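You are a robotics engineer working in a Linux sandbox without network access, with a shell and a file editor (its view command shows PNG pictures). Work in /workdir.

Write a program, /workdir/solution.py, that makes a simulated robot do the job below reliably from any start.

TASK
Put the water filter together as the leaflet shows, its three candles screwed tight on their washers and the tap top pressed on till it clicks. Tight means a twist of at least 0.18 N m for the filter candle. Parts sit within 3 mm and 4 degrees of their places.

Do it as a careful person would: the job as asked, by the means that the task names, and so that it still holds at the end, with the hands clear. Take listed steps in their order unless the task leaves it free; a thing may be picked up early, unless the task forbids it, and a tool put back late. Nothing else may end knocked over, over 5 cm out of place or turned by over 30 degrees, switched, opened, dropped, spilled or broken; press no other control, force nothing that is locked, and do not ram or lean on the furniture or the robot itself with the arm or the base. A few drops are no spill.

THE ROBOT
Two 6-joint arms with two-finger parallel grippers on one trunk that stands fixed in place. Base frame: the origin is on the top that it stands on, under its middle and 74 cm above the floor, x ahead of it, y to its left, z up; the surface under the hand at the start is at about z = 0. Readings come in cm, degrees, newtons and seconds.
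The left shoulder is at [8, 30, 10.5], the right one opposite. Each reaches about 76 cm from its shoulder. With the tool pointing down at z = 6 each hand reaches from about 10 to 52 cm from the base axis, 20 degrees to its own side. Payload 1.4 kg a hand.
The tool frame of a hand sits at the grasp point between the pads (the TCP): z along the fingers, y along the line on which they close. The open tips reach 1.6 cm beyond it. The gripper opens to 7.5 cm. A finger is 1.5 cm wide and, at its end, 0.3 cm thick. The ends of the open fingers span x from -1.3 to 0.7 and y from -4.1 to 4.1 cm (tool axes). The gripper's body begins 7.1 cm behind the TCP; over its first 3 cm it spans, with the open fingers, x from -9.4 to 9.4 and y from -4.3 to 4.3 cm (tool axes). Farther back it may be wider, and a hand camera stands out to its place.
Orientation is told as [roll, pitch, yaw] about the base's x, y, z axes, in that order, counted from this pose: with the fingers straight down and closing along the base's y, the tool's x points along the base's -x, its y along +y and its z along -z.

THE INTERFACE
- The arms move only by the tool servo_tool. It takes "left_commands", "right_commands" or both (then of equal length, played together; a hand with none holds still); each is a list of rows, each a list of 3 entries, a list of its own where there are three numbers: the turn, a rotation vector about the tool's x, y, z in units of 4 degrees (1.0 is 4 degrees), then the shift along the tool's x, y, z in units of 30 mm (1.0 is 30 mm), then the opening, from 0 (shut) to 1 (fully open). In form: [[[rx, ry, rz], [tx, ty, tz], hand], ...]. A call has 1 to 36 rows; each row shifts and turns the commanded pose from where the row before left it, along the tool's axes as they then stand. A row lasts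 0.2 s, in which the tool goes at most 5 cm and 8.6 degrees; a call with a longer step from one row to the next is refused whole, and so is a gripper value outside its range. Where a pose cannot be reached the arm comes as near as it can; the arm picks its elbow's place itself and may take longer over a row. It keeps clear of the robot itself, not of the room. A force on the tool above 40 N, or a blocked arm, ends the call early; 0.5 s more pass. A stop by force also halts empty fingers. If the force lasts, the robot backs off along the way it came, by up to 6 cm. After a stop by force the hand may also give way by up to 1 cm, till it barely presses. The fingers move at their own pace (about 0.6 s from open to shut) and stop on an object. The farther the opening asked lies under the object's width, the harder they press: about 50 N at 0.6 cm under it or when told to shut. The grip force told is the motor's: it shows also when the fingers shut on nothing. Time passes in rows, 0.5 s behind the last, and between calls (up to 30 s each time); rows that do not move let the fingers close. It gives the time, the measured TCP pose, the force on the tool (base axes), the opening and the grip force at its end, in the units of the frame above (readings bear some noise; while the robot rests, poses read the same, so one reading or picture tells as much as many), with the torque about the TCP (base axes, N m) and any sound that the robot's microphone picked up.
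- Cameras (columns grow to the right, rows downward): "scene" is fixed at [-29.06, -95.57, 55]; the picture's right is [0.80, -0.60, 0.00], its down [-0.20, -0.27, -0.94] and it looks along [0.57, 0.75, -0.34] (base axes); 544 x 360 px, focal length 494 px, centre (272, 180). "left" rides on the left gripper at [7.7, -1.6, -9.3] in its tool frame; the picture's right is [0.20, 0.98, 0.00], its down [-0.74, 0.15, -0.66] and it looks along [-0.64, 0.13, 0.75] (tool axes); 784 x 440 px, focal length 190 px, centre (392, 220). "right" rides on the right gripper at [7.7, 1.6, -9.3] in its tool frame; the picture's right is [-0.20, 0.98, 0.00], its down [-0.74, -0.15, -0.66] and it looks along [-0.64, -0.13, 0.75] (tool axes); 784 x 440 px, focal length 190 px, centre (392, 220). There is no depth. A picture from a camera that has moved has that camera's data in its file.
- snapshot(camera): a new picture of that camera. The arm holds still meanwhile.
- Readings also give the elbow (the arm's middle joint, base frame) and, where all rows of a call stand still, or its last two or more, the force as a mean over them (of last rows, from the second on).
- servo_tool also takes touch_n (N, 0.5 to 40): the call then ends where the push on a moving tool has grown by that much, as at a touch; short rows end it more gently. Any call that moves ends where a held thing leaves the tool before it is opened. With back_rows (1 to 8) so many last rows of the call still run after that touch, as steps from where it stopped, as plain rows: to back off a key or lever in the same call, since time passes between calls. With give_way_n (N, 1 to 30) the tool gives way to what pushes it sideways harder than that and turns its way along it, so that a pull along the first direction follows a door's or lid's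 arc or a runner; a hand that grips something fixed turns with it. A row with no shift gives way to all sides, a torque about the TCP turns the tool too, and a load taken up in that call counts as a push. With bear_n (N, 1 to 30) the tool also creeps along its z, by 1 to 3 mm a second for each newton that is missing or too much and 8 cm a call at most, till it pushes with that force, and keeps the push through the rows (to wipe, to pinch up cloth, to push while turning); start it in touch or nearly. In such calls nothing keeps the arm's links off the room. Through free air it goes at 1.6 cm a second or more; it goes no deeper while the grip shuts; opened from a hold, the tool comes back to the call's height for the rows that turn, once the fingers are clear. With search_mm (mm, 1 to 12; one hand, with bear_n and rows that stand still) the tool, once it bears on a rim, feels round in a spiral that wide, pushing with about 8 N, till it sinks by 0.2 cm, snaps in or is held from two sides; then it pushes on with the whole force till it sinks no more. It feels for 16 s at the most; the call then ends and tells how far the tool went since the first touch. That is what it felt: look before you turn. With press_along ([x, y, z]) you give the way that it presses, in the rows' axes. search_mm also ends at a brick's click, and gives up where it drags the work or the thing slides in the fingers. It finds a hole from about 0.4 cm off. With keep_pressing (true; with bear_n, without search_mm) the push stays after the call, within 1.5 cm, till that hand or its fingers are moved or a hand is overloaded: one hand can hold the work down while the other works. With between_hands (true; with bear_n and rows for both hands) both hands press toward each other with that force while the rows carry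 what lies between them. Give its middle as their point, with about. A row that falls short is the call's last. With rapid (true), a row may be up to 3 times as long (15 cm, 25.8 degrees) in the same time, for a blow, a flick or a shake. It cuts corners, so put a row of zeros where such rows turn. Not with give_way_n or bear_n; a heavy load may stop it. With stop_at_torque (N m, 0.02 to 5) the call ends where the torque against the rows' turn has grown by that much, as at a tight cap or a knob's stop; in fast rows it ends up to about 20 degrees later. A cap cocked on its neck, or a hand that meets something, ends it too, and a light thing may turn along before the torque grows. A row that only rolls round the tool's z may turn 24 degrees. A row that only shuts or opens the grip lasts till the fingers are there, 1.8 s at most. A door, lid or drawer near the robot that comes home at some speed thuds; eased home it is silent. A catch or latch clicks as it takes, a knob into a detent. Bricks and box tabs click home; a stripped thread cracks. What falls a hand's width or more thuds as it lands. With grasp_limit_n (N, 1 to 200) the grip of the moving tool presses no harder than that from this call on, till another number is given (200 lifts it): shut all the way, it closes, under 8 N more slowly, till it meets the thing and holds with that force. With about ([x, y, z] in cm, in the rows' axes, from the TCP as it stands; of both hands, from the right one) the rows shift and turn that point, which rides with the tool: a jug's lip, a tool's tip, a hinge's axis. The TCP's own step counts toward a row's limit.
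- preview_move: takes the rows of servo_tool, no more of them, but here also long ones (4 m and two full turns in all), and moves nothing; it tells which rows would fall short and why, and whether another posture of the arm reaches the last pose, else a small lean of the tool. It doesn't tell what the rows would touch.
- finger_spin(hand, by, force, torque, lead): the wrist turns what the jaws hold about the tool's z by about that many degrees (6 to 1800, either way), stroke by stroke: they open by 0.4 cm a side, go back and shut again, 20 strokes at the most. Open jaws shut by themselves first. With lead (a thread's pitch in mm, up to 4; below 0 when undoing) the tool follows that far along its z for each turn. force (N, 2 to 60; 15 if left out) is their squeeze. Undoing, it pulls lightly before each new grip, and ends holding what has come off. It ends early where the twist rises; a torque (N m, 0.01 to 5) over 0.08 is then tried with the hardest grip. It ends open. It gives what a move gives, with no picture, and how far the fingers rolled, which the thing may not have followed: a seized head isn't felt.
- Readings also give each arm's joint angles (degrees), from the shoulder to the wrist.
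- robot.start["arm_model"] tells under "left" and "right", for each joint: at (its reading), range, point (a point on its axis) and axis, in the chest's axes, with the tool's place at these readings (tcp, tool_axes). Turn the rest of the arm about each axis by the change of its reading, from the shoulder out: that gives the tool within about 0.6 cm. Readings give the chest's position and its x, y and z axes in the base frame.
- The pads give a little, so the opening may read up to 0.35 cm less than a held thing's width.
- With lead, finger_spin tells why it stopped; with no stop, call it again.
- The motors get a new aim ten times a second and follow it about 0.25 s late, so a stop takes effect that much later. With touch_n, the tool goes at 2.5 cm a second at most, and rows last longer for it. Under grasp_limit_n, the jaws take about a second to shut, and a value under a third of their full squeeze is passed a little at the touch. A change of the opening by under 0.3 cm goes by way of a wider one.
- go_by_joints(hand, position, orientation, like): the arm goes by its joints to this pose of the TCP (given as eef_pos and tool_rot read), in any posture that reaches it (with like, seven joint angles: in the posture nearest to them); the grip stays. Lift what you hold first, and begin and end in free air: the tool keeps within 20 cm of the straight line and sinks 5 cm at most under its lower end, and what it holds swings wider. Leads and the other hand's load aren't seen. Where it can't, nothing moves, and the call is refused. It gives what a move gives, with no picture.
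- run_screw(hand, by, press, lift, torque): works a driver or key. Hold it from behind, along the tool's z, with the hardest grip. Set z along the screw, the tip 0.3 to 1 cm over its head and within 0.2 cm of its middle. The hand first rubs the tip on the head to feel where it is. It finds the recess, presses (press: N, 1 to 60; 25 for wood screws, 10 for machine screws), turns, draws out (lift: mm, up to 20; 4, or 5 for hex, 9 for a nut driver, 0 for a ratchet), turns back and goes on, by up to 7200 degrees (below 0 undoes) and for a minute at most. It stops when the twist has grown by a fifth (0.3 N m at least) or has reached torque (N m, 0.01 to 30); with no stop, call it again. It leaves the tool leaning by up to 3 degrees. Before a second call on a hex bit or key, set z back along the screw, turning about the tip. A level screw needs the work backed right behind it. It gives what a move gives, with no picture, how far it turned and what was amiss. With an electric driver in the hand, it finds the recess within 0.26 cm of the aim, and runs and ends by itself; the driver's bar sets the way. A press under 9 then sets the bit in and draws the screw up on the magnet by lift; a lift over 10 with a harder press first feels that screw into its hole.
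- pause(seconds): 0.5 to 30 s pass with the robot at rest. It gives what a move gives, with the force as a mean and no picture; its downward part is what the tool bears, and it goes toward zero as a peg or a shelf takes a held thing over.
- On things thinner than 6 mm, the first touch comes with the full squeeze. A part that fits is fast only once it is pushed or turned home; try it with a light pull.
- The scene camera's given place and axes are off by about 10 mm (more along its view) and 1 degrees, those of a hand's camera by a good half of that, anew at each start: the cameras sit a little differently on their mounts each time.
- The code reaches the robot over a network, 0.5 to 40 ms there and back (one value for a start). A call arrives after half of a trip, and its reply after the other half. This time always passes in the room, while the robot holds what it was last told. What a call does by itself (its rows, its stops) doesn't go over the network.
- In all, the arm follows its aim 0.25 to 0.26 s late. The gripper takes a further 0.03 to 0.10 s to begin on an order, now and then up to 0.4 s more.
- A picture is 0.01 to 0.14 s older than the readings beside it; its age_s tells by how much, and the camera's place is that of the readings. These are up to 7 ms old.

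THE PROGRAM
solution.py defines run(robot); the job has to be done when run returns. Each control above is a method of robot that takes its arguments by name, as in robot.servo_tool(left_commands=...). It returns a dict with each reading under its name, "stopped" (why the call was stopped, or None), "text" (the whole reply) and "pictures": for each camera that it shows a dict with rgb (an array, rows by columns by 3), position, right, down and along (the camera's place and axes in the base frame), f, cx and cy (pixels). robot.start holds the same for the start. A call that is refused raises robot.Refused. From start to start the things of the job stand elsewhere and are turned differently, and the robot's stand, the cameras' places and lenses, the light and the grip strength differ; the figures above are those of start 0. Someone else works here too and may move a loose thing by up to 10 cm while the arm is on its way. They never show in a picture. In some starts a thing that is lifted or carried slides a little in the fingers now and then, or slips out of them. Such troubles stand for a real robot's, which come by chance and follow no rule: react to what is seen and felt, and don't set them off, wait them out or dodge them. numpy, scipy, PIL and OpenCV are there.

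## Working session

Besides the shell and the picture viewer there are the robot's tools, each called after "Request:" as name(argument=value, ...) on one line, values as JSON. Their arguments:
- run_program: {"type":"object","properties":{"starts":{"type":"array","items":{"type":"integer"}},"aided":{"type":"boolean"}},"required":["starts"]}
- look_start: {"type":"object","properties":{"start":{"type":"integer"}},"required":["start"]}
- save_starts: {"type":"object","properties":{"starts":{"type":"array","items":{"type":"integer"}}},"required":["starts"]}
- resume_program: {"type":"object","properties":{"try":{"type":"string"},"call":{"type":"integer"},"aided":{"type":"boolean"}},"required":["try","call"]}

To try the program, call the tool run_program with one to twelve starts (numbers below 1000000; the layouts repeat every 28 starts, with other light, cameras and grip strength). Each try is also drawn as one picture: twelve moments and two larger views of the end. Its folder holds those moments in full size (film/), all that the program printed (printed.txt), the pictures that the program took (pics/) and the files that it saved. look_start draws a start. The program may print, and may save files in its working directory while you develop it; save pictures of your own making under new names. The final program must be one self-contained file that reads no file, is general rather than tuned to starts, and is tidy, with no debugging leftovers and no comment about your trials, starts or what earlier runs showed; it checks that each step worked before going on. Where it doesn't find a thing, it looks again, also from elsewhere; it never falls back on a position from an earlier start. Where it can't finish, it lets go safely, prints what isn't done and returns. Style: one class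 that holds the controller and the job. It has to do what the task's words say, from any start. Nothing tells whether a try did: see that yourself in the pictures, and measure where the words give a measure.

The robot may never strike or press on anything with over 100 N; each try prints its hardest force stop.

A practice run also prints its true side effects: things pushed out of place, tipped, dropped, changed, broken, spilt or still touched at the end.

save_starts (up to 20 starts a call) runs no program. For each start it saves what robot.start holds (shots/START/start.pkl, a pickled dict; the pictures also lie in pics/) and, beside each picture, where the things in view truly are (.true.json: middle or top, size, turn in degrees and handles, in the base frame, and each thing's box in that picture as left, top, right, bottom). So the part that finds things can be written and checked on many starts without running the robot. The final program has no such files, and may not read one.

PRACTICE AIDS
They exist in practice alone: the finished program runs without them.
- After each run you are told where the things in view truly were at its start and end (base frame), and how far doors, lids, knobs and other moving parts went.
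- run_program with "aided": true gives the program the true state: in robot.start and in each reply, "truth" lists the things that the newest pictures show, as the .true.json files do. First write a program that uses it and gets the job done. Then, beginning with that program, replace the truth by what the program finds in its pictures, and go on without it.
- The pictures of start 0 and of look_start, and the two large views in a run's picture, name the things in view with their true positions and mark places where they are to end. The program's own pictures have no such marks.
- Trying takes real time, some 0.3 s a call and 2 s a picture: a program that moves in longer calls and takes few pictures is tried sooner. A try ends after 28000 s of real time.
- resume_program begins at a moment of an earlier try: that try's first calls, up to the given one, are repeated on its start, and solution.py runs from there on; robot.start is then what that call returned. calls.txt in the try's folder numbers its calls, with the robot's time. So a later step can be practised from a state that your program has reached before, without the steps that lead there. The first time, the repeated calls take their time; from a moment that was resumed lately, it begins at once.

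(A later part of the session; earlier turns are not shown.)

```bash
cd /workdir; cat src/e_seeing.py
```

```text
    # ------------------------------------------------------------ seeing

    def make_view(self, hand, picture):
        """Prepares a picture, with its exposure evened out."""
        view = Record(hand=hand, rgb=picture["rgb"].astype("f4"), focal=picture["f"], table=self.table,
                      centre=np.array([picture["cx"], picture["cy"]]) - 0.5)
        self.mask_robot(view)
        camera, pixels = self.pose(self.arms[hand].camera), grid(*[np.arange(9.0, n, 22) for n in view.free.shape[::-1]])
        pixels = pixels[unhidden(view, pixels)]
        expected = render(view, camera, self.scene(), pixels)[0]
        gains, near = expected.sum(1) / (sample(view.rgb, pixels[None])[0].sum(1) + 1), (expected != COLOURS[WALL]).any(1)
        view.rgb *= np.clip(np.nanmedian(gains[near] if near.sum() > 60 else gains), 0.75, 2)
        view.tone = cv2.GaussianBlur(tone(view.rgb).astype("f4"), (0, 0), 0.6)
        return view

    def mask_robot(self, view):
        """Marks the pixels that neither this hand nor the arms can cover."""
        mount, mask = self.arms[view.hand].camera.pose, np.zeros(view.rgb.shape[:2], "u1")
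        body = grid([-8, 1], [-4.5, 4.5], [-6.2, -12])
        roots = [np.vstack([piece, piece[4:] * [1, 1, 0] - [0, 0, 7]])
                 for piece in finger_pieces(self.reply[view.hand + "_finger_gap"])[1::2]]
        for piece in [body, *roots, *finger_pieces(self.reply[view.hand + "_finger_gap"])]:
            corners = project(view, apply(inv(mount), piece))
            cv2.fillConvexPoly(mask, cv2.convexHull(corners.round().astype("i4")), 1)
        mask = cv2.dilate(mask, np.ones((5, 5), "u1"))
        self.arms[view.hand].sight = Record(focal=view.focal, centre=view.centre, free=1 - mask.astype("f4"))
        spheres = np.vstack([POLE_SPHERES] + [self.arm_spheres(hand, arm.q, hand != view.hand)
                                              for hand, arm in self.arms.items()])
        rays = unit(np.c_[(grid(*map(np.arange, np.array(mask.shape[::-1]) // 4)) * 4 + 1.5 - view.centre) / view.focal,
                          np.ones(mask.size // 16)])
        centres = apply(inv(self.pose(self.arms[view.hand].camera)), spheres[:, :3])
        reach = (centres ** 2).sum(1) - (spheres[:, 3] + 0.8) ** 2
        covered = (rays @ centres[reach > 0].T > np.sqrt(reach[reach > 0])).any(1)
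        mask |= covered.reshape(mask.shape[1] // 4, -1).T.repeat(4, 0).repeat(4, 1)
        view.free = cv2.erode(1 - mask, np.ones((3, 3), "u1"), borderValue=0).astype("f4")

    def scene(self, without=None):
        return [(part.kind, self.pose(part)) for part in self.parts if part is not without]

    def find_mount(self, view):
        """Finds where the camera sits on the hand, from the outline of the fingers."""
        camera, gap = self.arms[view.hand].camera, self.reply[view.hand + "_finger_gap"]
        M, J = self.relative(view.hand, camera)
        fit = fit_edges(view, M, lambda D: finger_edges(view, inv(M @ D), gap), J @ self.covariance @ J.T)
        if fit and fit.share > 0.5:
            soften = inv(np.eye(6) + fit.matrix @ spread(0.02, 0.2))
            self.learn(J, soften @ fit.matrix, soften @ fit.vector)
            self.mask_robot(view)

    def fit_part(self, view, part, doubt=0):
        """Fits a part where the estimate expects it, give or take the doubt; None if too little of it is in view."""
        camera = self.arms[view.hand].camera
        (M, J), C, others = self.relative(part, camera), self.pose(camera), self.scene(part)
        centre, radius = bounding_ball(part.kind)
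        way = apply(inv(M), np.zeros(3)) - centre
        if apply(M, centre)[2] < 0.2 * norm(way) - radius or norm(way) > 50 + 6 * radius:
            return None
        blur = (0.012 + 0.0008 * norm(way)) * (1.5 if part.kind == "tank" else 1)
        noise = spread(blur, blur / radius / DEG)
        noise[:3, :3] += np.outer(way, way) * (blur / SOLIDS[part.kind][0, 3]) ** 2
        noise = adjoint(shift(*centre)) @ noise @ adjoint(shift(*centre)).T
        prior = J @ self.covariance @ J.T + noise + doubt
        fit = fit_edges(view, M, lambda D: expected_edges(view, C, part.kind, C @ M @ D, others), prior)
        if fit:
            soften = inv(np.eye(6) + fit.matrix @ noise)
            fit.J, fit.matrix, fit.vector = J, soften @ fit.matrix, soften @ fit.vector
            fit.pose, fit.surprise = C @ M @ as_pose(fit.motion), fit.motion @ solve(prior, fit.motion)
            fit.colours = self.colour_share(view, C, part.kind, fit.pose, others)
            fit.askew = part.kind in PERIODS and fit.marks >= 10 and fit.marks_share < 0.45
            fit.good = fit.share > 0.6 and fit.colours > 0.6 and fit.surprise < 30 and not fit.askew
            fit.absent = fit.share < 0.45 or fit.colours < 0.45
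        return fit

    def colour_share(self, view, camera, kind, T, others):
        """The share of a part's pixels that have the hue that they should."""
        centre, radius = bounding_ball(kind)
        around = grid(*[np.linspace(-radius, radius, 20)] * 2, [0])
        pixels = project(view, apply(inv(camera) @ T, centre) + around)
        pixels = pixels[unhidden(view, pixels)]
        if len(pixels):
            colour, _, owner, _ = render(view, camera, [(kind, T)] + others, pixels)
            own = (owner == 0) & np.isfinite(colour[:, 0])
            if own.any():
                off = sample(view.tone, pixels[None, own])[0] - tone(colour[own])
                off[:, 0] *= np.where(off[:, 0] < 0, 0.5, 0.7)
                return (norm(off, axis=1) < 0.3 + 0.3 * abs(tone(colour[own])[:, 1])).mean()
        return 1.0

    def mishap(self, part):
        """How far a part may have slid in the fingers, been nudged on the table or missed its seat."""
        if isinstance(part.parent, str):
            pinch = adjoint(inv(part.pose) @ shift(0.15, 0, 1.15))
            return pinch @ spread([0.5, 0.05, 0.5], [1.5, 6, 1.5]) @ pinch.T
        return spread(0.6, [10, 10, 5]) if part.parent else spread([0.7, 0.7, 0], [0, 0, 4])

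    def follow_part(self, view, part):
        """Brings a part up to date, allowing for a mishap if that explains the picture better."""
        fit = self.fit_part(view, part)
        near = norm(self.pose(part)[:3, 3] - self.pose(view.hand)[:3, 3]) < 16 + SOLIDS[part.kind][0, 3]
        if fit and near and not part.seat and (not fit.good or fit.surprise > 12 or fit.share < 0.8):
            other = self.fit_part(view, part, self.mishap(part))
            if other and other.good and other.count > 0.6 * fit.count and other.share > max(
                    0.7, fit.share + (-0.03 if fit.surprise > 12 else 0.15)):
                self.note("mishap", part, fit, other)
                self.loosen(part, self.mishap(part))
                fit = other
        if fit and fit.good:
            self.learn(fit.J, fit.matrix, fit.vector)
        return fit

    def whole(self, part):
        """What has been put together counts as the base."""
        return self.all_of("base")[0] if part.seat else part

    def look(self, hand, picture=None):
        """Takes a picture and brings the parts in it up to date; view.fits tells how each fitted."""
        view = self.make_view(hand, picture or self.robot.snapshot(camera=hand)["pictures"][hand])
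        if not self.arms[hand].held and len(self.sightings) < 12:
            self.find_mount(view)
        order = sorted(self.parts, key=lambda p: -SOLIDS[p.kind][0, 3] + 5 * (p.kind == "tank"))
        view.fits = {part.at: self.follow_part(view, part) for part in order}
        for part in self.parts:
            fits = [view.fits[p.at] for p in self.parts if self.whole(p) is part and view.fits[p.at]]
            total, good = sum(fit.count for fit in fits), sum(fit.count for fit in fits if fit.good)
            if good > 0.2 * total:
                part.missed = 0
            elif sum(fit.count for fit in fits if fit.absent or fit.askew) > max(0.7 * total, 3 * SOLIDS[part.kind][0, 3]):
                part.missed += 1
        if len(self.parts) < sum(COUNTS.values()) or any(part.missed and not part.parent for part in self.parts):
            self.detect(view)
        self.note("look", hand, view)
        return view

    def colour_masks(self, view):
        """Pictures of where each colour shows, off the robot and the known parts."""
        bright, blue, red = np.moveaxis(view.tone, -1, 0)
        wood = (blue < -0.2) & (blue > -0.75) & (red > 0.045) & (red < 0.25)
        level, warmth = (np.median(bright[wood]), np.percentile(red[wood], 70)) if wood.any() else (2.0, 0.14)
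        masks = {"wood": wood, "surely wood": wood & (red > 0.62 * warmth),
                 "red": (red > 0.35) & (blue + 1.9 * red > -0.15), "blue": blue > 0.5,
                 "black": (bright < level - 0.13) & (abs(blue - 0.05) < 0.25),
                 "white": (bright > level + 0.06) & (abs(blue) < 0.2) & (red < 0.045),
                 "pale": (bright > level + 0.1) & (blue > -0.2) & (blue < 0.55),
                 "tinted": (blue > -0.1) & (blue < 0.5) & (abs(bright - level) < 0.18)}
        known, to_camera = np.zeros(wood.shape, "u1"), inv(self.pose(self.arms[view.hand].camera))
        circle = turn(2, np.arange(0, 360, 20))[:, :3, 0]
        for part in self.parts:
            for x, y, _, radius, *heights in SOLIDS[part.kind] if not self.whole(part).missed else []:
                seen = apply(to_camera @ self.pose(part), np.vstack([circle * radius + [x, y, z] for z in heights]))
                if seen[:, 2].min() > 0.5:
                    cv2.fillConvexPoly(known, cv2.convexHull(project(view, seen).round().astype("i4")), 1)
        masks["open"] = (view.free > 0) & (known == 0)
        return {name: (mask & masks["open"]).astype("f4") for name, mask in masks.items()}

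    def from_above(self, view, camera, image, cells, height):
        seen = apply(inv(camera), np.dstack([cells, np.full(cells.shape[:2], height)]))
        return sample(image, project(view, seen), cv2.BORDER_CONSTANT)

    def likely_places(self, view, masks, kind):
        """Places on the table where the picture shows something like this kind of part."""
        colour, height, inner, outer = MARKS[kind]
        step, camera = np.clip(outer / 4, 0.3, 1), self.pose(self.arms[view.hand].camera)
        xs, ys = np.arange(-3, 74, step), np.arange(-45, 85, step)
        cells = grid(xs, ys).reshape(len(xs), len(ys), 2)
        radii = np.hypot(*np.meshgrid(*[np.arange(-7 - outer // step, 8 + outer // step) * step] * 2))
        ring, around = (radii >= inner) & (radii <= outer), (radii > 1.3 * outer) & (radii < 1.3 * outer + 3 * step)
        kernel = ring / ring.sum() - 0.8 * around / around.sum()
        score = cv2.filter2D(self.from_above(view, camera, masks[colour], cells, height), -1, kernel)
        score[norm(cells - camera[:2, 3], axis=-1) > min(2.5 * (camera[2, 3] - height), 35 + 4 * outer)] = 0
        for _ in range(2 + COUNTS[kind]):
            best = np.unravel_index(score.argmax(), score.shape)
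            if score[best] < 0.3:
                return
            yield cells[best]
            score[norm(cells - cells[best], axis=-1) < max(1.2 * outer, 3)] = 0

    def try_place(self, view, part, place):
        """Fits a part that may stand about here, turned any way."""
        slack = 0.3 + 0.15 * MARKS[part.kind][3] * (2 if part.kind == "tank" else 1)
        self.put(part, None, shift(*place, 0), spread([slack, slack, 0.02], [0.1, 0.1, 0]))
        fit = self.fit_part(view, part)
        if not fit or fit.share < 0.4:
            return None
        camera, yaw = self.pose(self.arms[view.hand].camera), heading(fit.pose[:2, 0])
        if part.kind in PERIODS:
            yaw += best_turn(view, camera, part.kind, fit.pose, self.scene(part))
        centre = bounding_ball(part.kind)[0]
        eye, sight = camera[:3, 3], apply(fit.pose, centre) - camera[:3, 3]
        place = (eye + sight * (centre[2] - eye[2]) / min(sight[2], -1))[:2]
        self.put(part, None, shift(*place, 0) @ turn(2, yaw), spread([0.5, 0.5, 0.02], [0.1, 0.1, 2]))
        fit = self.fit_part(view, part)
        if not fit or part.kind in PERIODS and (fit.marks < 14 or fit.marks_share < 0.62):
            return None
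        return fit

    def detect(self, view):
        """Searches a picture for the parts that are not known, or not where they were."""
        masks = self.colour_masks(view)
        for kind in SHAPES:
            for place in self.likely_places(view, masks, kind):
                lost = [p for p in self.all_of(kind) if p.missed and p.parent is None]
                if len(self.all_of(kind)) == COUNTS[kind] and not lost:
                    break
                if any(norm(self.pose(p)[:2, 3] - place) < SOLIDS[p.kind][0, 3] + SOLIDS[kind][0, 3] - 0.5
                       for p in self.parts if p.parent is None and p not in lost):
                    continue
                near = min(lost, key=lambda p: norm(p.pose[:2, 3] - place), default=None)
                if near and len(self.all_of(kind)) < COUNTS[kind] and norm(near.pose[:2, 3] - place) > 12:
                    near = None
                free = set(range(2 * (ARM_ERRORS + 6), STATE_SIZE, 6)) - {p.at for p in self.parts}
                part = near or Record(kind=kind, at=min(free), seat=None)
                before = dict(vars(part)), self.covariance.copy()
                fit = self.try_place(view, part, place)
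                self.note("try", view, part, place, fit)
                if fit and fit.good and min(fit.share, fit.colours) > 0.7 and fit.count > 9 + 0.7 * MARKS[kind][3] ** 2:
                    self.parts += [] if near else [part]
                    self.loosen(part, spread([20, 20, 0], 0))
                    self.learn(fit.J, fit.matrix, fit.vector)
                    view.fits[part.at] = fit
                    masks = self.colour_masks(view)
                else:
                    vars(part).update(before[0])
                    self.covariance = before[1]

    def note(self, *what):
        pass

    def scan(self, hand, picture=None):
        """Looks, and keeps what the picture tells of the room."""
        view, arm = self.look(hand, picture), self.arms[hand]
        masks, camera = self.colour_masks(view), self.pose(arm.camera)
        self.sightings.append(Record(hand=hand, q=arm.q, round=self.round, focal=view.focal, centre=view.centre,
                                     wood=masks["wood"], surely=masks["surely wood"], open=masks["open"]))
        shown = self.from_above(view, camera, masks["open"], TABLE, 0) > 0.9
        shown = shown * sharpness(norm(TABLE - camera[:2, 3], axis=-1), camera[2, 3])
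        self.coverage = np.maximum(self.coverage, shown)
        if not self.round:
            self.map_room()
        return view

    def map_room(self, exploring=True):
        """Finds the side wall, and the heights of whatever else hides the table top."""
        levels = [0, 3, 6, 10, 15, 20]
        bare, shown, votes = np.zeros((len(levels), *TABLE.shape[:2]), bool), 0, 0
        for view in self.sightings:
            camera = self.true_frames(view.hand, view.q)[6] @ self.arms[view.hand].camera.pose
            near = norm(TABLE - camera[:2, 3], axis=-1) < 3 * camera[2, 3]
            shown = shown + (near & (self.from_above(view, camera, view.open, TABLE, 0) > 0.9))
            votes = votes + near * self.from_above(view, camera, view.surely - 0.5 * view.open, TABLE, 0)
            for i, level in enumerate(levels):
                bare[i] |= near & (self.from_above(view, camera, view.wood, TABLE, level) > 0.9)
        for part in self.parts:
            for x, y, _, radius, *_ in SOLIDS[part.kind][:3] if part.parent is None else []:
                self.footprints |= norm(TABLE - apply(part.pose, (x, y, 0))[:2], axis=-1) < radius + 2.5
        bare[0] = cv2.morphologyEx(bare[0].astype("u1"), cv2.MORPH_OPEN, np.ones((2, 2), "u1"))
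        beside = TABLE[0, :, 1] >= 40
        self.wall = 40 + votes[15:75, beside].sum(0).cumsum().argmax()
        unknown = ~bare[0] & ~self.footprints & (TABLE[..., 0] > 15) & (TABLE[..., 1] < self.wall - 2)
        hidden = cv2.morphologyEx((unknown & (shown > 0)).astype("u1"), cv2.MORPH_OPEN, np.ones((5, 5), "u1")) > 0
        # What cannot be seen over, like the leaflet, is taken to lean back from its foot.
        slope = np.zeros(hidden.shape)
        for i in range(1, len(slope)):
            slope[i] = (slope[i - 1] + 1.55) * hidden[i]
        if exploring:
            slope[cv2.morphologyEx(unknown.astype("u1"), cv2.MORPH_OPEN, np.ones((9, 9), "u1")) > 0] = 18
        self.clutter = np.minimum(slope, np.where(bare.any(0), np.take(levels, bare.argmax(0)), 30))
        self.room = None
```

```bash
cd /workdir; cat src/f_moving.py src/g_planning.py
```

```text
    # ------------------------------------------------------------ keeping clear

    def arm_spheres(self, hand, q, with_hand=True, gap=None):
        """Spheres that fill an arm, links first, for one or many sets of joint readings."""
        frames = self.true_frames(hand, q)
        groups = dict(LINK_SPHERES)
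        if with_hand:
            groups[6] = hand_spheres(hand, self.arms[hand].gap if gap is None else gap)
        return np.concatenate([np.concatenate([apply(frames[i], s[:, :3]), np.broadcast_to(
            s[:, 3:], q.shape[:-1] + (len(s), 1))], -1) for i, s in groups.items()], -2)

    def clearance(self, hand, q, gap=None, load=None, ignore=(), fine=0.0):
        """Least distance of the arm and its load (part, pose in the hand) from everything else, for each q.

        In fine work the other arm is parked, and the fingers may come that much nearer than the rest.
        """
        spheres, links = self.arm_spheres(hand, q, True, gap), sum(map(len, LINK_SPHERES.values()))
        if load:
            shell = part_spheres(load[0].kind)
            spheres = np.hstack([spheres, np.dstack([apply(self.true_frames(hand, q)[6] @ load[1], shell[:, :3]),
                                                     np.tile(shell[:, 3], (len(q), 1))])])
        upper_arm, tool = spheres[:, None, :7], spheres[:, links:][:, ::-2, None]
        least = 0.45 * ((norm((tool - upper_arm)[..., :3], axis=-1) - tool[..., 3] - upper_arm[..., 3]).min((1, 2)) - 0.3)
        least = np.minimum(least, abs(q[:, None] - self.arms[hand].refused).max(-1).min(1, initial=99) ** 2 / 200)
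        spheres = spheres[:, len(LINK_SPHERES[0]):]
        points, radii = spheres[..., :3], spheres[..., 3]
        gaps = np.minimum(points[..., 2] + 0.7 * (radii < 0.65), self.wall - 1.5 - points[..., 1])
        if self.room is None:
            self.room = distance_transform_edt(np.arange(1, 46) > self.clutter[..., None]) - 0.7
        cells = np.clip((points - [*TABLE[0, 0], 1]).round().astype(int), 0, np.array(self.room.shape) - 1)
        gaps = np.minimum(gaps, self.room[tuple(np.moveaxis(cells, -1, 0))] + 9 * (not self.clutter.any())) - radii
        other = OTHER[hand]
        balls = np.vstack([POLE_SPHERES, self.arm_spheres(other, PARKED[other] if fine else self.arms[other].q)])
        balls = balls[(balls[:, 3] > 1) | (np.arange(len(balls)) % 4 == 0)] + [0, 0, 0, 0.5]
        rings = [(x, y, -9, r, z - 0.8 * r, z + 0.8 * r, 0.6) for x, y, z, r in balls]
        for part in self.parts:
            if part not in ignore and part is not self.arms[hand].held and not (load and part is load[0]):
                T, doubt = self.pose(part), 10 * (part is self.sought)
                rings += [(*apply(T, (x, y, 0))[:2], inner - 2 * doubt, outer + doubt, bottom + T[2, 3], top + T[2, 3], 1)
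                          for x, y, inner, outer, bottom, top in SOLIDS[part.kind]]
        points, radii, gaps = points.reshape(-1, 3), radii.ravel(), gaps.ravel()
        for x, y, inner, outer, bottom, top, weight in rings:
            i = np.flatnonzero(abs(points[:, 1] - y) < outer + radii + 4 / weight)
            r, z = np.hypot(points[i, 0] - x, points[i, 1] - y), points[i, 2]
            dr, dz = np.maximum(inner - r, r - outer), np.maximum(bottom - z, z - top)
            distance = np.hypot(np.maximum(dr, 0), np.maximum(dz, 0)) + np.minimum(np.maximum(dr, dz), 0)
            gaps[i] = np.minimum(gaps[i], weight * (distance - radii[i]))
        gaps += (radii < 0.65) * np.clip(3 * gaps + 0.5, 0, fine)
        least = np.minimum(least, gaps.reshape(len(q), -1).min(1))
        return np.minimum(np.minimum(least, 0.6 * (joint_margin(q) - 1)), 4)

    def load(self, hand):
        held = self.arms[hand].held
        return held and (held, held.pose)

    def route(self, hand, goal):
        """Joint angles of the corners of a free path to the goal's joint angles, or None."""
        start, load = self.arms[hand].q, self.load(hand)
        ends = np.array([start, goal])
        tools = self.true_frames(hand, ends)[6]
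        rng, count = self.rng, 400
        mix, side = rng.random((3, count)), rng.integers(0, 2, count)
        swing = np.where(mix[0] < 0.5, ends[side, 0], start[0] + (goal[0] - start[0]) * (2.6 * mix[0] - 1.45))
        radius = norm(tools[:, :2, 3] - shoulder(hand)[:2, 3], axis=1)[side] * np.where(mix[1] < 0.4, 1, 0.4 + 0.7 * mix[1])
        height = tools[side, 2, 3] + mix[2] ** 1.5 * (max(tools[:, 2, 3].max() + 8, 32) - tools[side, 2, 3])
        yaw = (heading(tools[:, :2, 1]) - 90 - ends[:, 0])[side] * (mix[0] < 0.4)
        tilt = lean(tools)[side] + rng.uniform(0, 1, count) ** 2 * 35
        vias = self.joints_for(hand, shift(*shoulder(hand)[:2, 3], 0) @ turn(2, swing) @ shift(radius, 0, height)
                               @ tool_pose(yaw, np.minimum(tilt, 65)))
        nodes = np.vstack([ends, vias[self.clearance(hand, vias, load=load) > 2][:90]])
        at_ends = self.clearance(hand, ends, load=load)
        if at_ends[1] < -0.5:
            return None
        lengths = norm((nodes[:, None] - nodes) * [1, 1, 0.8, 0.5, 0.4, 0.3], axis=-1) + 12
        checked = set()
        for _ in range(300):
            before = dijkstra(lengths, indices=1, return_predecessors=True)[1]
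            if before[0] < 0:
                break
            path = [0]
            while path[-1] != 1:
                path.append(before[path[-1]])
            for a, b in set(zip(path, path[1:])) - checked:
                qs = np.linspace(nodes[a], nodes[b], int(lengths[a, b] / 2))
                way = self.true_frames(hand, qs)[6][:, None, :3, 3] - tools[:, :3, 3]
                wanted = np.minimum((at_ends - 0.3 + 0.15 * norm(way, axis=-1)).min(1), 1.8)
                if (self.clearance(hand, qs, load=load) < wanted).any():
                    lengths[a, b] = lengths[b, a] = 0
                    break
                checked.add((a, b))
            else:
                return nodes[path]
        return None

    # ------------------------------------------------------------ moving

    def play(self, hand, poses, **options):
        """Leads a hand through poses, given as its readings would be; tells why it was stopped, if it was."""
        arm = self.arms[hand]
        q = joint_angles(hand, np.array(poses)) - JOINT_MIDDLE
        poses = link_frames(hand, JOINT_MIDDLE + np.clip(q, -JOINT_RANGE - 1, JOINT_RANGE + 1))[6]
        poses = [pose for a, b in zip([arm.aim, *poses], poses) for pose in between(a, b, 4.8, 8.4)]
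        for first in range(0, len(poses), 36):
            chunk = np.array(poses[first:first + 36])
            steps = [as_motion(step) for step in inv([arm.aim, *chunk[:-1]]) @ chunk]
            rows = [[(s[3:] / (4 * DEG)).tolist(), (s[:3] / 3).tolist(), float(arm.gap / FULL_GAP)] for s in steps]
            try:
                reply = self.robot.servo_tool(**{hand + "_commands": rows}, **options)
            except self.robot.Refused as refusal:
                raise Setback("a move was refused (%s)" % refusal)
            self.take_reading(reply, hand, joint_angles(hand, chunk))
            stopped = reply["stopped"] or "out of reach" in reply["text"] and "out of reach"
            arm.aim = self.read_pose(hand) if stopped else chunk[-1]
            if stopped == "out of reach":
                arm.refused = np.vstack([arm.refused, arm.q])
            if arm.held and not arm.gap and not self.grips(hand, arm.held):
                raise Setback("the %s has slipped out of the fingers" % arm.held.kind)
            if stopped:
                return stopped
        return None

    def grips(self, hand, part):
        return abs(self.reply[hand + "_finger_gap"] - GRIPS[part.kind].width + 0.1) < 0.4

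    def go(self, hand, goal):
        """Takes the tool to the pose by a free path."""
        arm, corners = self.arms[hand], self.route(hand, self.joints_for(hand, goal))
        if corners is None:
            raise Setback("no free path for the %s hand" % hand)
        corners, poses = np.vstack([joint_angles(hand, arm.aim), corners[1:] + arm.trim]), []
        for a, b in zip(corners, corners[1:]):
            fine = link_frames(hand, np.linspace(a, b, 13))[6]
            steps = np.array([as_motion(step) for step in inv(fine[:-1]) @ fine[1:]])
            rows = 12 * 1.57 * max(norm(steps[:, :3], axis=1).max() / 3, norm(steps[:, 3:], axis=1).max() / (6.5 * DEG))
            share = (1 - np.cos(np.linspace(0, np.pi, int(rows) + 3)[1:, None])) / 2
            poses += list(link_frames(hand, a + share * (b - a))[6])
        stopped = self.play(hand, poses)
        if stopped or norm((self.read_pose(hand) - arm.aim)[:3, 3]) > 2:
            raise Setback("the %s hand did not arrive (%s)" % (hand, stopped))
        self.note_trailing(hand)

    def line(self, hand, goal, step=1.0):
        """Readings along a straight line to the pose, in steps of at most this length."""
        arm = self.arms[hand]
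        end = link_frames(hand, self.joints_for(hand, goal) + arm.trim)[6]
        return between(arm.aim, end, step, min(6 * step, 7))

    def slide(self, hand, goal, step=1.0, **options):
        return self.play(hand, self.line(hand, goal, step), **options)

    def settle(self, hand, goal, step=1.0):
        """Slides to the pose through free air."""
        stopped = self.slide(hand, goal, step)
        self.note("settle", hand, goal)
        self.insist_on_arrival(hand, goal, 0 if stopped else 1.3)
        self.note_trailing(hand)

    def insist_on_arrival(self, hand, goal, within):
        """A pose that the hand is kept from is shunned from then on."""
        arm = self.arms[hand]
        if norm((self.pose(hand) - goal)[:3, 3]) > within:
            arm.refused, arm.trim = np.vstack([arm.refused, self.joints_for(hand, goal)]), np.zeros(6)
            raise Setback("the %s hand was held up" % hand)

    def note_trailing(self, hand):
        """The soft joints rest a little off their aim; later moves allow for that."""
        arm = self.arms[hand]
        off = norm((link_frames(hand, arm.q + arm.trim)[6] - arm.aim)[:3, 3])
        arm.trim += np.clip(1.5 * off, 0.3, 0.8) * np.clip(joint_angles(hand, arm.aim) - arm.q - arm.trim, -2, 2)

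    def set_gap(self, hand, gap, **options):
        self.arms[hand].gap = gap
        self.play(hand, [self.arms[hand].aim], **options)

    def clear_of(self, hand, T, distance):
        """Of the poses that far behind or above T, the one with the freest straight way."""
        level, share = shift(*T[:3, 3]) @ turn(2, heading(T[:2, 1]) - 90), np.array([[0.35], [0.7], [1]])
        slope, tilt = grid(np.arange(10, 91, 16), [0, 6, 12, -6]).T
        poses = (level @ shift(-distance * share * np.cos(slope * DEG), 0, distance * share * np.sin(slope * DEG))
                 @ turn(1, -tilt * share) @ inv(level) @ T)
        free = self.clearance(hand, self.joints_for(hand, poses.reshape(-1, 4, 4)), load=self.load(hand), fine=0.6)
        free = np.minimum(free, 2).reshape(3, -1)
        return poses[-1, (free.mean(0) + free.min(0) - abs(slope + lean(T) - 90) / 150 - abs(tilt) / 50).argmax()]

    def rise(self, hand, height):
        """Straight up, tilting outward no more than the joints need."""
        start, poses = self.pose(hand), []
        outward = turn(2, self.arms[hand].q[0])
        tilts = outward @ turn(1, -np.arange(0, 50.0)) @ inv(outward)
        for z in np.linspace(start[2, 3], height, 12)[1:]:
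            q = self.joints_for(hand, shift(*start[:2, 3], z) @ tilts @ shift(*-start[:3, 3]) @ start)
            poses.append(link_frames(hand, q[np.minimum(joint_margin(q), 6).argmax()])[6])
        self.play(hand, poses)

    def stations(self, hand, spots):
        """Tool poses for rows of swing, radius, height and yaw, each as upright as the joints allow."""
        swing, radius, height, yaw = spots.T[..., None]
        T = (shift(*shoulder(hand)[:2, 3], 0) @ turn(2, swing) @ shift(radius, 0, height)
             @ tool_pose(yaw, np.arange(-8, 56, 5.0)))
        q = joint_angles(hand, T @ inv(as_pose(self.arms[hand].errors[42:])))
        return T[np.arange(len(T)), np.minimum(joint_margin(q), 9).argmax(1)]

    def look_for(self, wanted, hands=SIDES):
        """Scans from the place that best shows the table cells with these weights."""
        some = (wanted > 0.001) & (TABLE % 3 == 0).all(-1)
        cells, weights, covered = TABLE[some], wanted[some], self.coverage[some]
        options = []
        for hand in hands:
            arm = self.arms[hand]
            tools = self.stations(hand, grid(np.arange(-90, 91, 15), [17, 25, 33, 42, 50], [14, 19, 25], [-40, 0, 40]))
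            cameras = tools @ arm.camera.pose
            seen = apply(inv(cameras), np.c_[cells, np.ones(len(cells))])
            way, height = cameras[:, None, :2, 3] - cells, cameras[:, 2, 3, None]
            shown = sample(arm.sight.free, project(arm.sight, seen) * 1.1 - 0.1 * arm.sight.centre, cv2.BORDER_CONSTANT)
            for kind, T in self.scene():
                if SOLIDS[kind][:, 5].max() > 5:
                    along = np.clip(((T[:2, 3] - cells) * way).sum(-1) / (way ** 2).sum(-1), 0,
                                    (T[2, 3] + SOLIDS[kind][:, 5].max()) / height)
                    shown *= norm(cells + along[..., None] * way - T[:2, 3], axis=-1) > SOLIDS[kind][0, 3]
            q = self.joints_for(hand, tools)
            better = np.maximum(shown * sharpness(norm(way, axis=-1), height) - 0.9 * covered, 0)
            gain = better @ weights / (1 + abs(q - arm.q).max(1) / 300)
            for earlier in self.sightings:
                gain[(abs(q - earlier.q).max(1) < 8) & (earlier.hand == hand) & (earlier.round == self.round)] *= 0.3
            free = np.flatnonzero(self.clearance(hand, q, load=self.load(hand)) > 2.5)
            options += [(gain[i], hand, tools[i]) for i in free]
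        for _, hand, tool in sorted(options, key=lambda option: -option[0])[:6]:
            try:
                self.go(hand, tool)
            except Setback:
                continue
            self.scan(hand)
            return

    def survey(self):
        """Looks round until all parts are found and both cameras have seen them from several sides."""
        for hand in SIDES:
            self.scan(hand, self.robot.start["pictures"][hand])
        for hand in SIDES:
            self.rise(hand, 24)
            self.scan(hand)
        for count in range(24):
            if count >= 6 and len(self.parts) == sum(COUNTS.values()):
                break
            self.look_for(self.unseen(), [list(SIDES)[count % 2]] if count < 6 else SIDES)
        self.map_room(exploring=False)
        self.table *= (self.clutter == 0) & (TABLE[..., 1] < self.wall)

    def unseen(self):
        """How little each cell of the table within reach has been seen in this round of looking."""
        x, y = np.moveaxis(TABLE, -1, 0)
        cells = (x > 0) & (x < 68) & (y > -40) & (y < self.wall) & (np.hypot(x - 6, abs(y) - 30) > 9)
        for part in self.parts:
            if not part.parent and not part.missed:
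                cells &= norm(TABLE - part.pose[:2, 3], axis=-1) > SOLIDS[part.kind][0, 3] + 1.5
        return cells * (1.05 - self.coverage) * (1 - 0.8 * (self.clutter > 0))

    def search(self, part):
        """Looks from new places, first round where the part was, until it is seen again."""
        self.round, self.coverage = self.round + 1, np.zeros(TABLE.shape[:2])
        near = norm(TABLE - self.pose(part)[:2, 3], axis=-1) < 12 + SOLIDS[part.kind][0, 3]
        try:
            self.sought = part
            for _ in range(12):
                if part.missed:
                    self.look_for(self.unseen() * (near + 0.03))
        finally:
            self.sought = None
        if part.missed:
            raise Setback("the %s is nowhere to be seen" % part.kind)

    def inspect(self, hand, part):
        """Looks at a part from another side."""
        centre, radius = bounding_ball(part.kind)
        centre = apply(self.pose(part), centre)
        away, tilt, back = grid(np.arange(-60, 61, 15), np.arange(10, 71, 10), [4 + radius, 8 + radius]).T
        tools = shift(*centre) @ tool_pose(heading(centre - shoulder(hand)[:3, 3]) + away, tilt) @ shift(-2.5, 0, -back)
        q = self.joints_for(hand, tools)
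        novelty = np.minimum(norm(q - self.arms[hand].q, axis=1), 40) + self.rng.uniform(0, 20, len(q))
        free = np.minimum(self.clearance(hand, q, load=self.load(hand)), 2.2)
        self.go(hand, tools[(100 * free + novelty - 0.3 * tilt - back).argmax()])
        return self.look(hand)

    def park(self, hand):
        """Folds an arm away, which leaves the table to the other."""
        if abs(self.arms[hand].q - PARKED[hand]).max() > 4:
            self.go(hand, self.true_frames(hand, PARKED[hand])[6])

    # ------------------------------------------------------------ choosing grips

    def ease(self, hand, part, tools, rises):
        """How freely the hand can hold the part with each tool pose, raised by these heights (below 0: not at all)."""
        grip, ease = GRIPS[part.kind], np.full(len(tools), 2.0)
        for up in rises:
            i = np.flatnonzero(ease > 0)
            q = self.joints_for(hand, shift(0, 0, up) @ tools[i])
            i, q = i[joint_margin(q) > 1], q[joint_margin(q) > 1]
            before, ease = ease[i], np.full(len(ease), -1.0)
            if len(i):
                ease[i] = np.minimum(before, self.clearance(hand, q, grip.width + grip.play, ignore=[part], fine=1.4))
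        away = (heading(tools[:, :2, 1]) - heading(tools[:, :2, 3] - shoulder(hand)[:2, 3]) + 90) % 360 - 180
        comfort = 1 - (abs(away) / 150) ** 1.5 - abs(lean(tools) - 14) / 100
        return np.where(ease > 0, ease * (0.6 + 0.4 * comfort), -1)

    def grip_eases(self, hand, part, T, rises, leaning=False):
        """The ease for each stance, tilt and yaw of the grip, with the part upright at T."""
        ways = stances(part.kind, leaning)
        way, tilts, yaws = grid(np.arange(len(ways)), TILTS, YAWS).T
        sides, rolls = ways[way.astype(int)].T
        tools = shift(*T[:3, 3]) @ turn(2, yaws) @ grip_pose(part.kind, tilts, sides, rolls)
        return (self.ease(hand, part, tools, rises) * (1 - abs(rolls) / 60)).reshape(-1, len(TILTS), len(YAWS))

    def pick_eases(self, hand, part):
        return self.grip_eases(hand, part, self.pose(part), self.rises(part, part.parent), not part.parent)

    def rises(self, part, on):
        """The least and the greatest height at which a part is held over the part it goes on (None: the table)."""
        return [0, 4] if on is None else [0.3, 10.5 if part.kind == "tank" else SEATS[part.kind].entry + 2]

    def best_grip(self, hand, part, picks, places, turned=None):
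        """The easiest way to take a part and to set it down, given the ease of each."""
        both = np.minimum(picks[..., None], places[:, :, None]) + 0.2 * (picks[..., None] + places[:, :, None])
        if turned is not None:
            both[:, :, abs((YAWS - YAWS[:, None] - turned + 60) % 120 - 60) > 5] = -9
        way, tilt, pick, _ = np.unravel_index(both.argmax(), both.shape)
        side, roll = stances(part.kind, True)[way]
        grip, square = (turn(2, YAWS[pick]) @ grip_pose(part.kind, TILTS[tilt], side, r) for r in (roll, 0))
        return Record(hand=hand, part=part, ease=min(both.max() / 1.4, picks[way, tilt, pick] + 0.2), grip=grip, square=square)

    def direct_plan(self, part, seat):
        T, U = self.pose(part), self.seat_pose(seat)
        turned = heading(U[:2, 0]) - heading(T[:2, 0]) if part.kind == "deck" else None
        plans = [self.best_grip(hand, part, self.pick_eases(hand, part),
                                self.grip_eases(hand, part, U, self.rises(part, seat.on)), turned) for hand in SIDES]
        return max(plans, key=lambda plan: plan.ease + 0.3 * (plan.hand == "left" and plan.ease > 0.6))

    def free_spots(self, part):
        """Places on the table with room round them for the part, the best first."""
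        room = distance_transform_edt((self.clutter == 0) & (TABLE[..., 1] < self.wall) & (TABLE[..., 0] > 14))
        for other in self.parts:
            for x, y, _, radius, *_ in SOLIDS[other.kind] if other is not part and not other.parent else []:
                room = np.minimum(room, norm(TABLE - apply(other.pose, (x, y, 0))[:2], axis=-1) - radius)
        room = room[::3, ::3] - SOLIDS[part.kind][0, 3]
        spots, room = TABLE[::3, ::3][room > 2.5], room[room > 2.5]
        way = norm(spots - self.pose(part)[:2, 3], axis=1) + 2 * abs(norm(spots - [6, 30], axis=1) - 40)
        return spots[np.argsort(way / 10 - np.minimum(room, 6))]

    def supposing(self, part, spot, question):
        """The answer to the question if the part stood at this spot of the table."""
        before, (part.parent, part.pose) = (part.parent, part.pose), (None, shift(*spot, 0))
        answer = question()
        part.parent, part.pose = before
        return answer

    def relay_plan(self, part, worth):
        """A way to stand the part at another spot, for which the function tells how much that is worth."""
        picks, best = {hand: self.pick_eases(hand, part) for hand in SIDES}, Record(ease=-9)
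        hands = [hand for hand in SIDES if picks[hand].max() > 0]
        for spot in self.free_spots(part)[:60] if hands else []:
            plan = max((self.best_grip(hand, part, picks[hand], self.grip_eases(
                hand, part, shift(*spot, 0), self.rises(part, None))) for hand in hands), key=lambda plan: plan.ease)
            if plan.ease > best.ease + 0.05:
                plan.ease, plan.spot = min(plan.ease, self.supposing(part, spot, worth)), spot
                best = max(best, plan, key=lambda plan: plan.ease)
            if best.ease > 1.2:
                break
        return best

    def easing_move(self, part, seat):
        """The best move that makes a part easier to fit: of the part itself, or of another that is in the way."""
        def access():
            return max(self.pick_eases(hand, part).max() for hand in SIDES)
        moves, now = [self.relay_plan(part, lambda: self.direct_plan(part, seat).ease)], access()
        for other in self.parts if now < 0.8 else []:
            if (other is not part and not other.parent and other.kind != "base"
                    and self.supposing(other, (-99, 0), access) > now + 0.4):
                moves.append(self.relay_plan(other, access))
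        return max(moves, key=lambda move: move.ease)

    def turn_seat(self, hand, part, seat):
        """Turns the seat the way that suits the hand that holds the part; gives the ease of that."""
        turns = turn(2, np.arange(0, 360, 120 if part.kind == "deck" and seat.on else 5))
        poses = shift(*seat.pose[:3, 3]) @ turns
        ease = self.ease(hand, part, self.pose(seat.on) @ poses @ inv(part.pose), self.rises(part, seat.on))
        seat.pose = poses[ease.argmax()]
        return ease.max()
```

```bash
cd /workdir; cat src/h_handling.py src/i_screwing.py src/j_job.py
```

```text
    # ------------------------------------------------------------ taking and placing

    def confirm(self, hand, *parts):
        """Looks, and insists that these parts are where they are thought to be."""
        parts = [self.whole(part) for part in parts if part]
        before = [self.pose(part) for part in parts]
        for part in parts:
            part.missed = 0
        self.look(hand)
        for part, T in zip(parts, before):
            if part.missed or norm((self.pose(part) - T)[:3, 3]) > 2:
                raise Setback("the %s is not where it was" % part.kind)

    def come_near(self, hand, goal, *parts):
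        """Goes to the goal (a function of the estimate), with a look at the parts on the way."""
        stops = [shift(0, 0, up) @ goal() @ shift(0, 0, -back) for up, back in ((6, 5), (3, 7), (0, 9), (9, 0), (0, 5))]
        free = self.clearance(hand, self.joints_for(hand, np.array(stops)), load=self.load(hand)) > 1.5
        if free.any() and norm((self.pose(hand) - goal())[:3, 3]) > 12:
            self.go(hand, stops[free.argmax()])
            self.confirm(hand, *parts)
        self.go(hand, goal())
        self.confirm(hand, *parts)

    def pick(self, plan):
        """Takes a part and lifts it."""
        hand, part, arm, grip = plan.hand, plan.part, self.arms[plan.hand], GRIPS[plan.part.kind]
        lift = self.rises(part, part.parent)[-1]

        def tool(up):
            return shift(*self.pose(part)[:3, 3] + [0, 0, up]) @ plan.grip
        self.park(OTHER[hand])
        arm.gap = grip.width + grip.play
        self.come_near(hand, lambda: tool(min(SOLIDS[part.kind][:, 5].max() - grip.low + 2, lift)), part)
        self.settle(hand, tool(0.2))
        self.confirm(hand, part)
        for _ in range(3):
            if norm((self.pose(hand) - tool(0))[:3, 3]) > 0.13:
                self.settle(hand, tool(0))
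        self.insist_on_arrival(hand, tool(0), 0.4)
        if grip.low < 0.5:
            self.slide(hand, tool(-0.6), 0.3)
        self.set_gap(hand, 0)
        self.note("shut", hand, part)
        if not self.grips(hand, part):
            part.missed += 1
            raise Setback("the fingers missed the %s" % part.kind)
        self.attach(part, hand)
        arm.held, part.pose = part, inv(plan.square) @ plan.grip @ part.pose
        self.centre_in_fingers(part)
        part.gripped = part.pose
        self.settle(hand, shift(0, 0, lift) @ self.pose(hand))
        self.confirm(hand, part)

    def centre_in_fingers(self, part):
        """Closing fingers draw a part to their middle, and shake it a little."""
        pinch = inv(part.pose) @ shift(0.15, 0, 1.15)
        self.loosen(part, adjoint(pinch) @ spread([0.05, 0.3, 0.05], [2, 1.2, 2]) @ adjoint(pinch).T)
        point, across = np.r_[unit(pinch[:2, 3]) * GRIPS[part.kind].radius, pinch[2, 3]], part.pose[1, :3]
        row, off = np.r_[across, np.cross(point, across)], apply(part.pose, point)[1]
        self.learn(self.relative(part, part.parent)[1], np.outer(row, row) / 0.05 ** 2, -row * off / 0.05 ** 2)

    def seat_pose(self, seat, up=0.0):
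        return self.pose(seat.on) @ shift(0, 0, up) @ seat.pose

    def off_seat(self, part, seat):
        """The small motion that leads from the seat to the part."""
        return as_motion(inv(self.seat_pose(seat)) @ self.pose(part))

    def hover(self, hand, part, seat):
        """Brings the held part over its seat."""
        top = self.rises(part, seat.on)[-1]
        self.come_near(hand, lambda: self.seat_pose(seat, top) @ inv(part.pose), seat.on and part, seat.on)

    def line_up(self, hand, part, seat, up):
        """Holds the part that high over its seat, and in line with it."""
        self.settle(hand, self.seat_pose(seat, up) @ inv(part.pose))
        self.confirm(hand, part, seat.on)
        for _ in range(3):
            self.note("hover", hand, part, seat)
            if norm(self.off_seat(part, seat)[:2]) < 0.11:
                break
            self.settle(hand, self.seat_pose(seat, up) @ inv(part.pose))

    def lower(self, hand, part, seat, up, wiggle=0.0):
        """Aims the part at that height over its seat, circling if asked; gives the height that it reaches."""
        poses = self.line(hand, self.seat_pose(seat, up) @ inv(part.pose), 0.3)
        if wiggle:
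            share = np.linspace(0, 1, 21)
            radius, angle = wiggle * np.minimum(1, np.minimum(2 * share, 8 - 8 * share)), 5 * np.pi * share
            poses += list(shift(radius * np.cos(angle), radius * np.sin(angle), 0) @ poses[-1])
        stopped = self.play(hand, poses)
        self.note("lower", hand, part, seat, up, wiggle)
        if stopped:
            raise Setback("the %s hand was stopped (%s)" % (hand, stopped))
        return self.off_seat(part, seat)[2]

    def insert(self, hand, part, seat):
        """Leads the part down into its seat; where it stays on the rim, it is eased in or lifted and led in anew."""
        entry = SEATS[part.kind].entry
        for _ in range(4):
            self.line_up(hand, part, seat, entry + 0.55)
            for up in np.linspace(entry, -0.35, 2 + int(entry + 0.2))[1:]:
                if not any(self.lower(hand, part, seat, up, wiggle) < max(up + 0.35, 0.2) for wiggle in (0, 0.3, 0.5)):
                    break
            else:
                return
        raise Setback("the %s does not go in" % part.kind)

    def press_till_click(self, hand, part, seat):
        for up in (-0.7, -1.1, -1.6, -2.2):
            if "snap" in self.heard:
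                return
            self.lower(hand, part, seat, up)
        if "snap" not in self.heard:
            raise Setback("the %s does not click" % part.kind)

    def release(self, hand, part, seat):
        """Lets go and draws back."""
        arm, grip = self.arms[hand], GRIPS[part.kind]
        self.slide(hand, self.pose(hand))
        self.set_gap(hand, grip.width + grip.play)
        arm.held = None
        self.put(part, seat.on, seat.pose, spread(0.25, [3, 3, 1]) if seat.on else spread([0.3, 0.3, 0.02], [0.1, 0.1, 2]))
        if seat.on:
            self.loosen_stack(0.05)
        self.settle(hand, self.clear_of(hand, self.pose(hand), 3.5))

    def loosen_stack(self, by):
        """Allows for the filter having been nudged along the table."""
        self.loosen(self.all_of("base")[0], spread([by, by, 0], [0, 0, 9 * by]))

    def check_seated(self, hand, part, seat):
        """Makes sure, if need be from several sides, that a part that was let go sits as it should."""
        fit = self.look(hand).fits[part.at]
        for _ in range(3):
            if not (fit and fit.good):
                fit = self.inspect(hand, part).fits[part.at]
        if part.missed and part.kind != "tank":
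            self.lose(part)
            raise Setback("the %s has not stayed on its seat" % part.kind)
        off = self.off_seat(part, seat)
        self.note("seated", hand, part, seat)
        if norm(off[:2]) > 0.35 or off[2] > 0.2 or norm(off[3:5]) > 1.2 * DEG + 0.1 / SOLIDS[part.kind][0, 3]:
            raise Setback("the %s does not sit right" % part.kind)
        matrix = inv(spread([0.06, 0.06, 0.02], [0.2, 0.2, 90]))
        self.learn(self.relative(part, seat.on)[1], matrix, -matrix @ off)

    def lose(self, part):
        """Takes it that the part has fallen on the table."""
        self.put(part, None, shift(*self.pose(part)[:2, 3], 0), spread([0.3, 0.3, 0.02], [0.1, 0.1, 2]))
        part.missed = 1

    def set_down(self, hand, part, spots):
        """Stands the held part on the first of these spots of the table that the hand gets at."""
        for spot in spots:
            seat = Record(on=None, pose=shift(*spot, 0))
            if self.turn_seat(hand, part, seat) > 0.5:
                self.hover(hand, part, seat)
                self.lower(hand, part, seat, -0.3)
                self.release(hand, part, seat)
                return self.confirm(hand, part)
        raise Setback("there is no room to set the %s down" % part.kind)

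    # ------------------------------------------------------------ screwing

    def best_stroke(self, hand, candle):
        """The grip and the two yaws between which the hand can turn a candle farthest."""
        ease, strokes = self.grip_eases(hand, candle, self.pose(candle), [0])[0], []
        for count in range(3, 14):
            spans = np.array([np.roll(ease, -k, 1) for k in range(count)])
            worth = np.minimum(spans.min(0) - 1.1, 0) * 100 + 10 * count + 10 * spans.mean(0)
            tilt, first = np.unravel_index(worth.argmax(), worth.shape)
            strokes.append(Record(worth=worth.max(), hand=hand, grip=grip_pose("candle", TILTS[tilt]),
                                  end=YAWS[first], start=YAWS[first] + 10 * (count - 1)))
        return max(strokes, key=lambda stroke: stroke.worth)

    def swing(self, stroke, candle, start, end, sink=0.0, **options):
        """Swings the hand round the candle's axis; gives the yaw reached and the twist against the hand."""
        hand, yaws = stroke.hand, np.linspace(start, end, int(abs(end - start) / 7.5) + 2)[1:]
        tools = shift(*self.pose(candle)[:3, 3] - [0, 0, sink]) @ turn(2, yaws) @ stroke.grip
        stopped = self.play(hand, link_frames(hand, self.joints_for(hand, tools) + self.arms[hand].trim)[6], **options)
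        if stopped and "torque" not in stopped:
            raise Setback("the %s hand was stopped (%s)" % (hand, stopped))
        reached = end + (heading(self.pose(hand)[:2, 1]) - 90 - end + 180) % 360 - 180 if stopped else end
        self.note("swing", hand, candle, reached)
        return reached, np.inf if stopped else self.reply[hand + "_torque"][2]

    def tighten(self, stroke, candle, yaw):
        """Turns on in small steps, while the twist holds up; tells whether it has become tight."""
        twists = []
        while yaw - 3 > stroke.end - 8 and len(twists) < 8:
            yaw, twist = self.swing(stroke, candle, yaw, yaw - 3, 0.1)
            twists.append(twist)
            if len(twists) >= 4 and np.mean(twists[-3:]) > 0.32 or len(twists) >= 3 and np.mean(twists[-3:]) < 0.08:
                break
        return yaw, len(twists) >= 4 and np.mean(twists[-4:]) > 0.22

    def screw_down(self, candle):
        """Turns a candle, stroke by stroke, until it is tight on its washer."""
        stroke = max((self.best_stroke(hand, candle) for hand in SIDES), key=lambda s: s.worth + 20 * (s.hand == "left"))
        hand, gap = stroke.hand, GRIPS["candle"].width + 1.3

        def tool():
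            return shift(*self.pose(candle)[:3, 3]) @ turn(2, stroke.start) @ stroke.grip
        self.park(OTHER[hand])
        self.arms[hand].gap = gap
        self.come_near(hand, lambda: self.clear_of(hand, tool(), 3), candle)
        turned, tight = 0, False
        while not tight:
            if turned > 2400:
                raise Setback("the candle does not get tight")
            self.settle(hand, tool())
            self.set_gap(hand, 0)
            yaw, left = stroke.start, candle.pose[2, 3] - THREAD_END
            while yaw > stroke.end and not tight:
                goal = max(yaw - 30, stroke.end) if left < 0.14 else stroke.end
                yaw, twist = self.swing(stroke, candle, yaw, goal, 0.1, stop_at_torque=0.25)
                if twist > 0.16:
                    yaw, tight = self.tighten(stroke, candle, yaw)
            self.set_gap(hand, gap)
            turned += stroke.start - yaw
            candle.pose = shift(0, 0, -min(PITCH * (stroke.start - yaw) / 360, max(left, 0))) @ candle.pose
            self.loosen(candle, spread([0.01, 0.01, 0.04], 0.1))
            self.loosen_stack(0.4 if tight else 0.05)
            if tight:
                self.settle(hand, self.clear_of(hand, self.pose(hand), 3.5))
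            else:
                self.swing(stroke, candle, yaw, stroke.start)
            self.confirm(hand, candle, candle.parent)
            self.note("stroke", turned, candle.pose[:3, 3])
        for _ in range(2):
            self.inspect(hand, candle.parent)
        if candle.pose[2, 3] > THREAD_END + 0.2:
            raise Setback("the candle binds above its washer")

    # ------------------------------------------------------------ the steps of the leaflet

    def next_seat(self, kind):
        """The seat for a part of this kind; of the three studs, the farthest free one."""
        on, taken = self.all_of(SEATS[kind].on)[0], [part.seat.pose[:2, 3] for part in self.all_of(kind) if part.seat]
        places = [TAP] if kind in ("seal", "tap top") else STUDS if COUNTS[kind] == 3 else [(0, 0, 0)]
        places = [at for at in places if all(norm(at[:2] - other) > 1 for other in taken)]
        at = max(places, key=lambda at: norm((apply(self.pose(on), at) - shoulder("left")[:3, 3])[:2]))
        return Record(on=on, pose=shift(*at[:2], SEATS[kind].height))

    def holder(self):
        return next((hand for hand, arm in self.arms.items() if arm.held), None)

    def fetch(self, kind, seat):
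        """Takes up a part of this kind with a grip that suits its seat, if need be by way of another spot."""
        for _ in range(4):
            loose = [part for part in self.all_of(kind) if not part.seat]
            plan = max((self.direct_plan(part, seat) for part in [p for p in loose if p.parent] or loose),
                       key=lambda plan: plan.ease)
            relay = self.easing_move(plan.part, seat) if plan.ease < 0.7 else plan
            if relay.ease < plan.ease + 0.2:
                break
            self.note("plan", relay)
            self.pick(relay)
            self.set_down(relay.hand, relay.part, [relay.spot])
        self.note("plan", plan)
        if plan.ease < 0.15:
            raise Setback("no hand can take the %s to its place" % kind)
        self.pick(plan)

    def fit(self, kind):
        """Takes a part of this kind to its seat."""
        seat = self.next_seat(kind)
        if not self.holder():
            self.fetch(kind, seat)
        hand = self.holder()
        part = self.arms[hand].held
        if self.turn_seat(hand, part, seat) < 0.1:
            self.set_down(hand, part, self.free_spots(part))
            raise Setback("the %s needs another grip" % kind)
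        self.park(OTHER[hand])
        self.hover(hand, part, seat)
        self.heard = ""
        self.insert(hand, part, seat)
        if kind == "tap top":
            self.press_till_click(hand, part, seat)
        self.release(hand, part, seat)
        self.check_seated(hand, part, seat)
        part.seat = seat

    def recover(self, kind, afresh):
        """After a setback: gets the hands free, and finds again what has moved or fallen."""
        for hand, arm in self.arms.items():
            if arm.held and not self.grips(hand, arm.held):
                self.lose(arm.held)
                arm.held = None
            elif arm.held and arm.held.missed:
                self.put(arm.held, hand, arm.held.gripped, self.mishap(arm.held))
            if not arm.held and not arm.gap:
                self.set_gap(hand, self.reply[hand + "_finger_gap"] + 1.5)
            if abs(arm.q - PARKED[hand]).max() > 4:
                self.slide(hand, self.clear_of(hand, self.pose(hand), 4))
                self.look(hand)
            if arm.held and (afresh or arm.held.kind != kind):
                self.set_down(hand, arm.held, self.free_spots(arm.held))
        for part in self.all_of("base") + self.all_of(kind):
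            if part.missed and not part.parent:
                self.search(part)

    def persist(self, kind, step, *arguments):
        """Does a step, and after a setback tries it anew."""
        for attempt in range(10):
            try:
                if attempt:
                    self.recover(kind, attempt % 3 == 0)
                return step(*arguments)
            except Setback as setback:
                self.note("setback", setback)
                trouble = setback
        raise trouble

    def assemble(self):
        self.survey()
        for kind in STEPS:
            self.note("step", kind)
            self.persist(kind, self.fit, kind)
            if kind == "candle":
                self.persist(kind, self.screw_down, max((p for p in self.all_of(kind) if p.seat), key=lambda p: p.pose[2, 3]))
        for hand in SIDES:
            self.park(hand)
```

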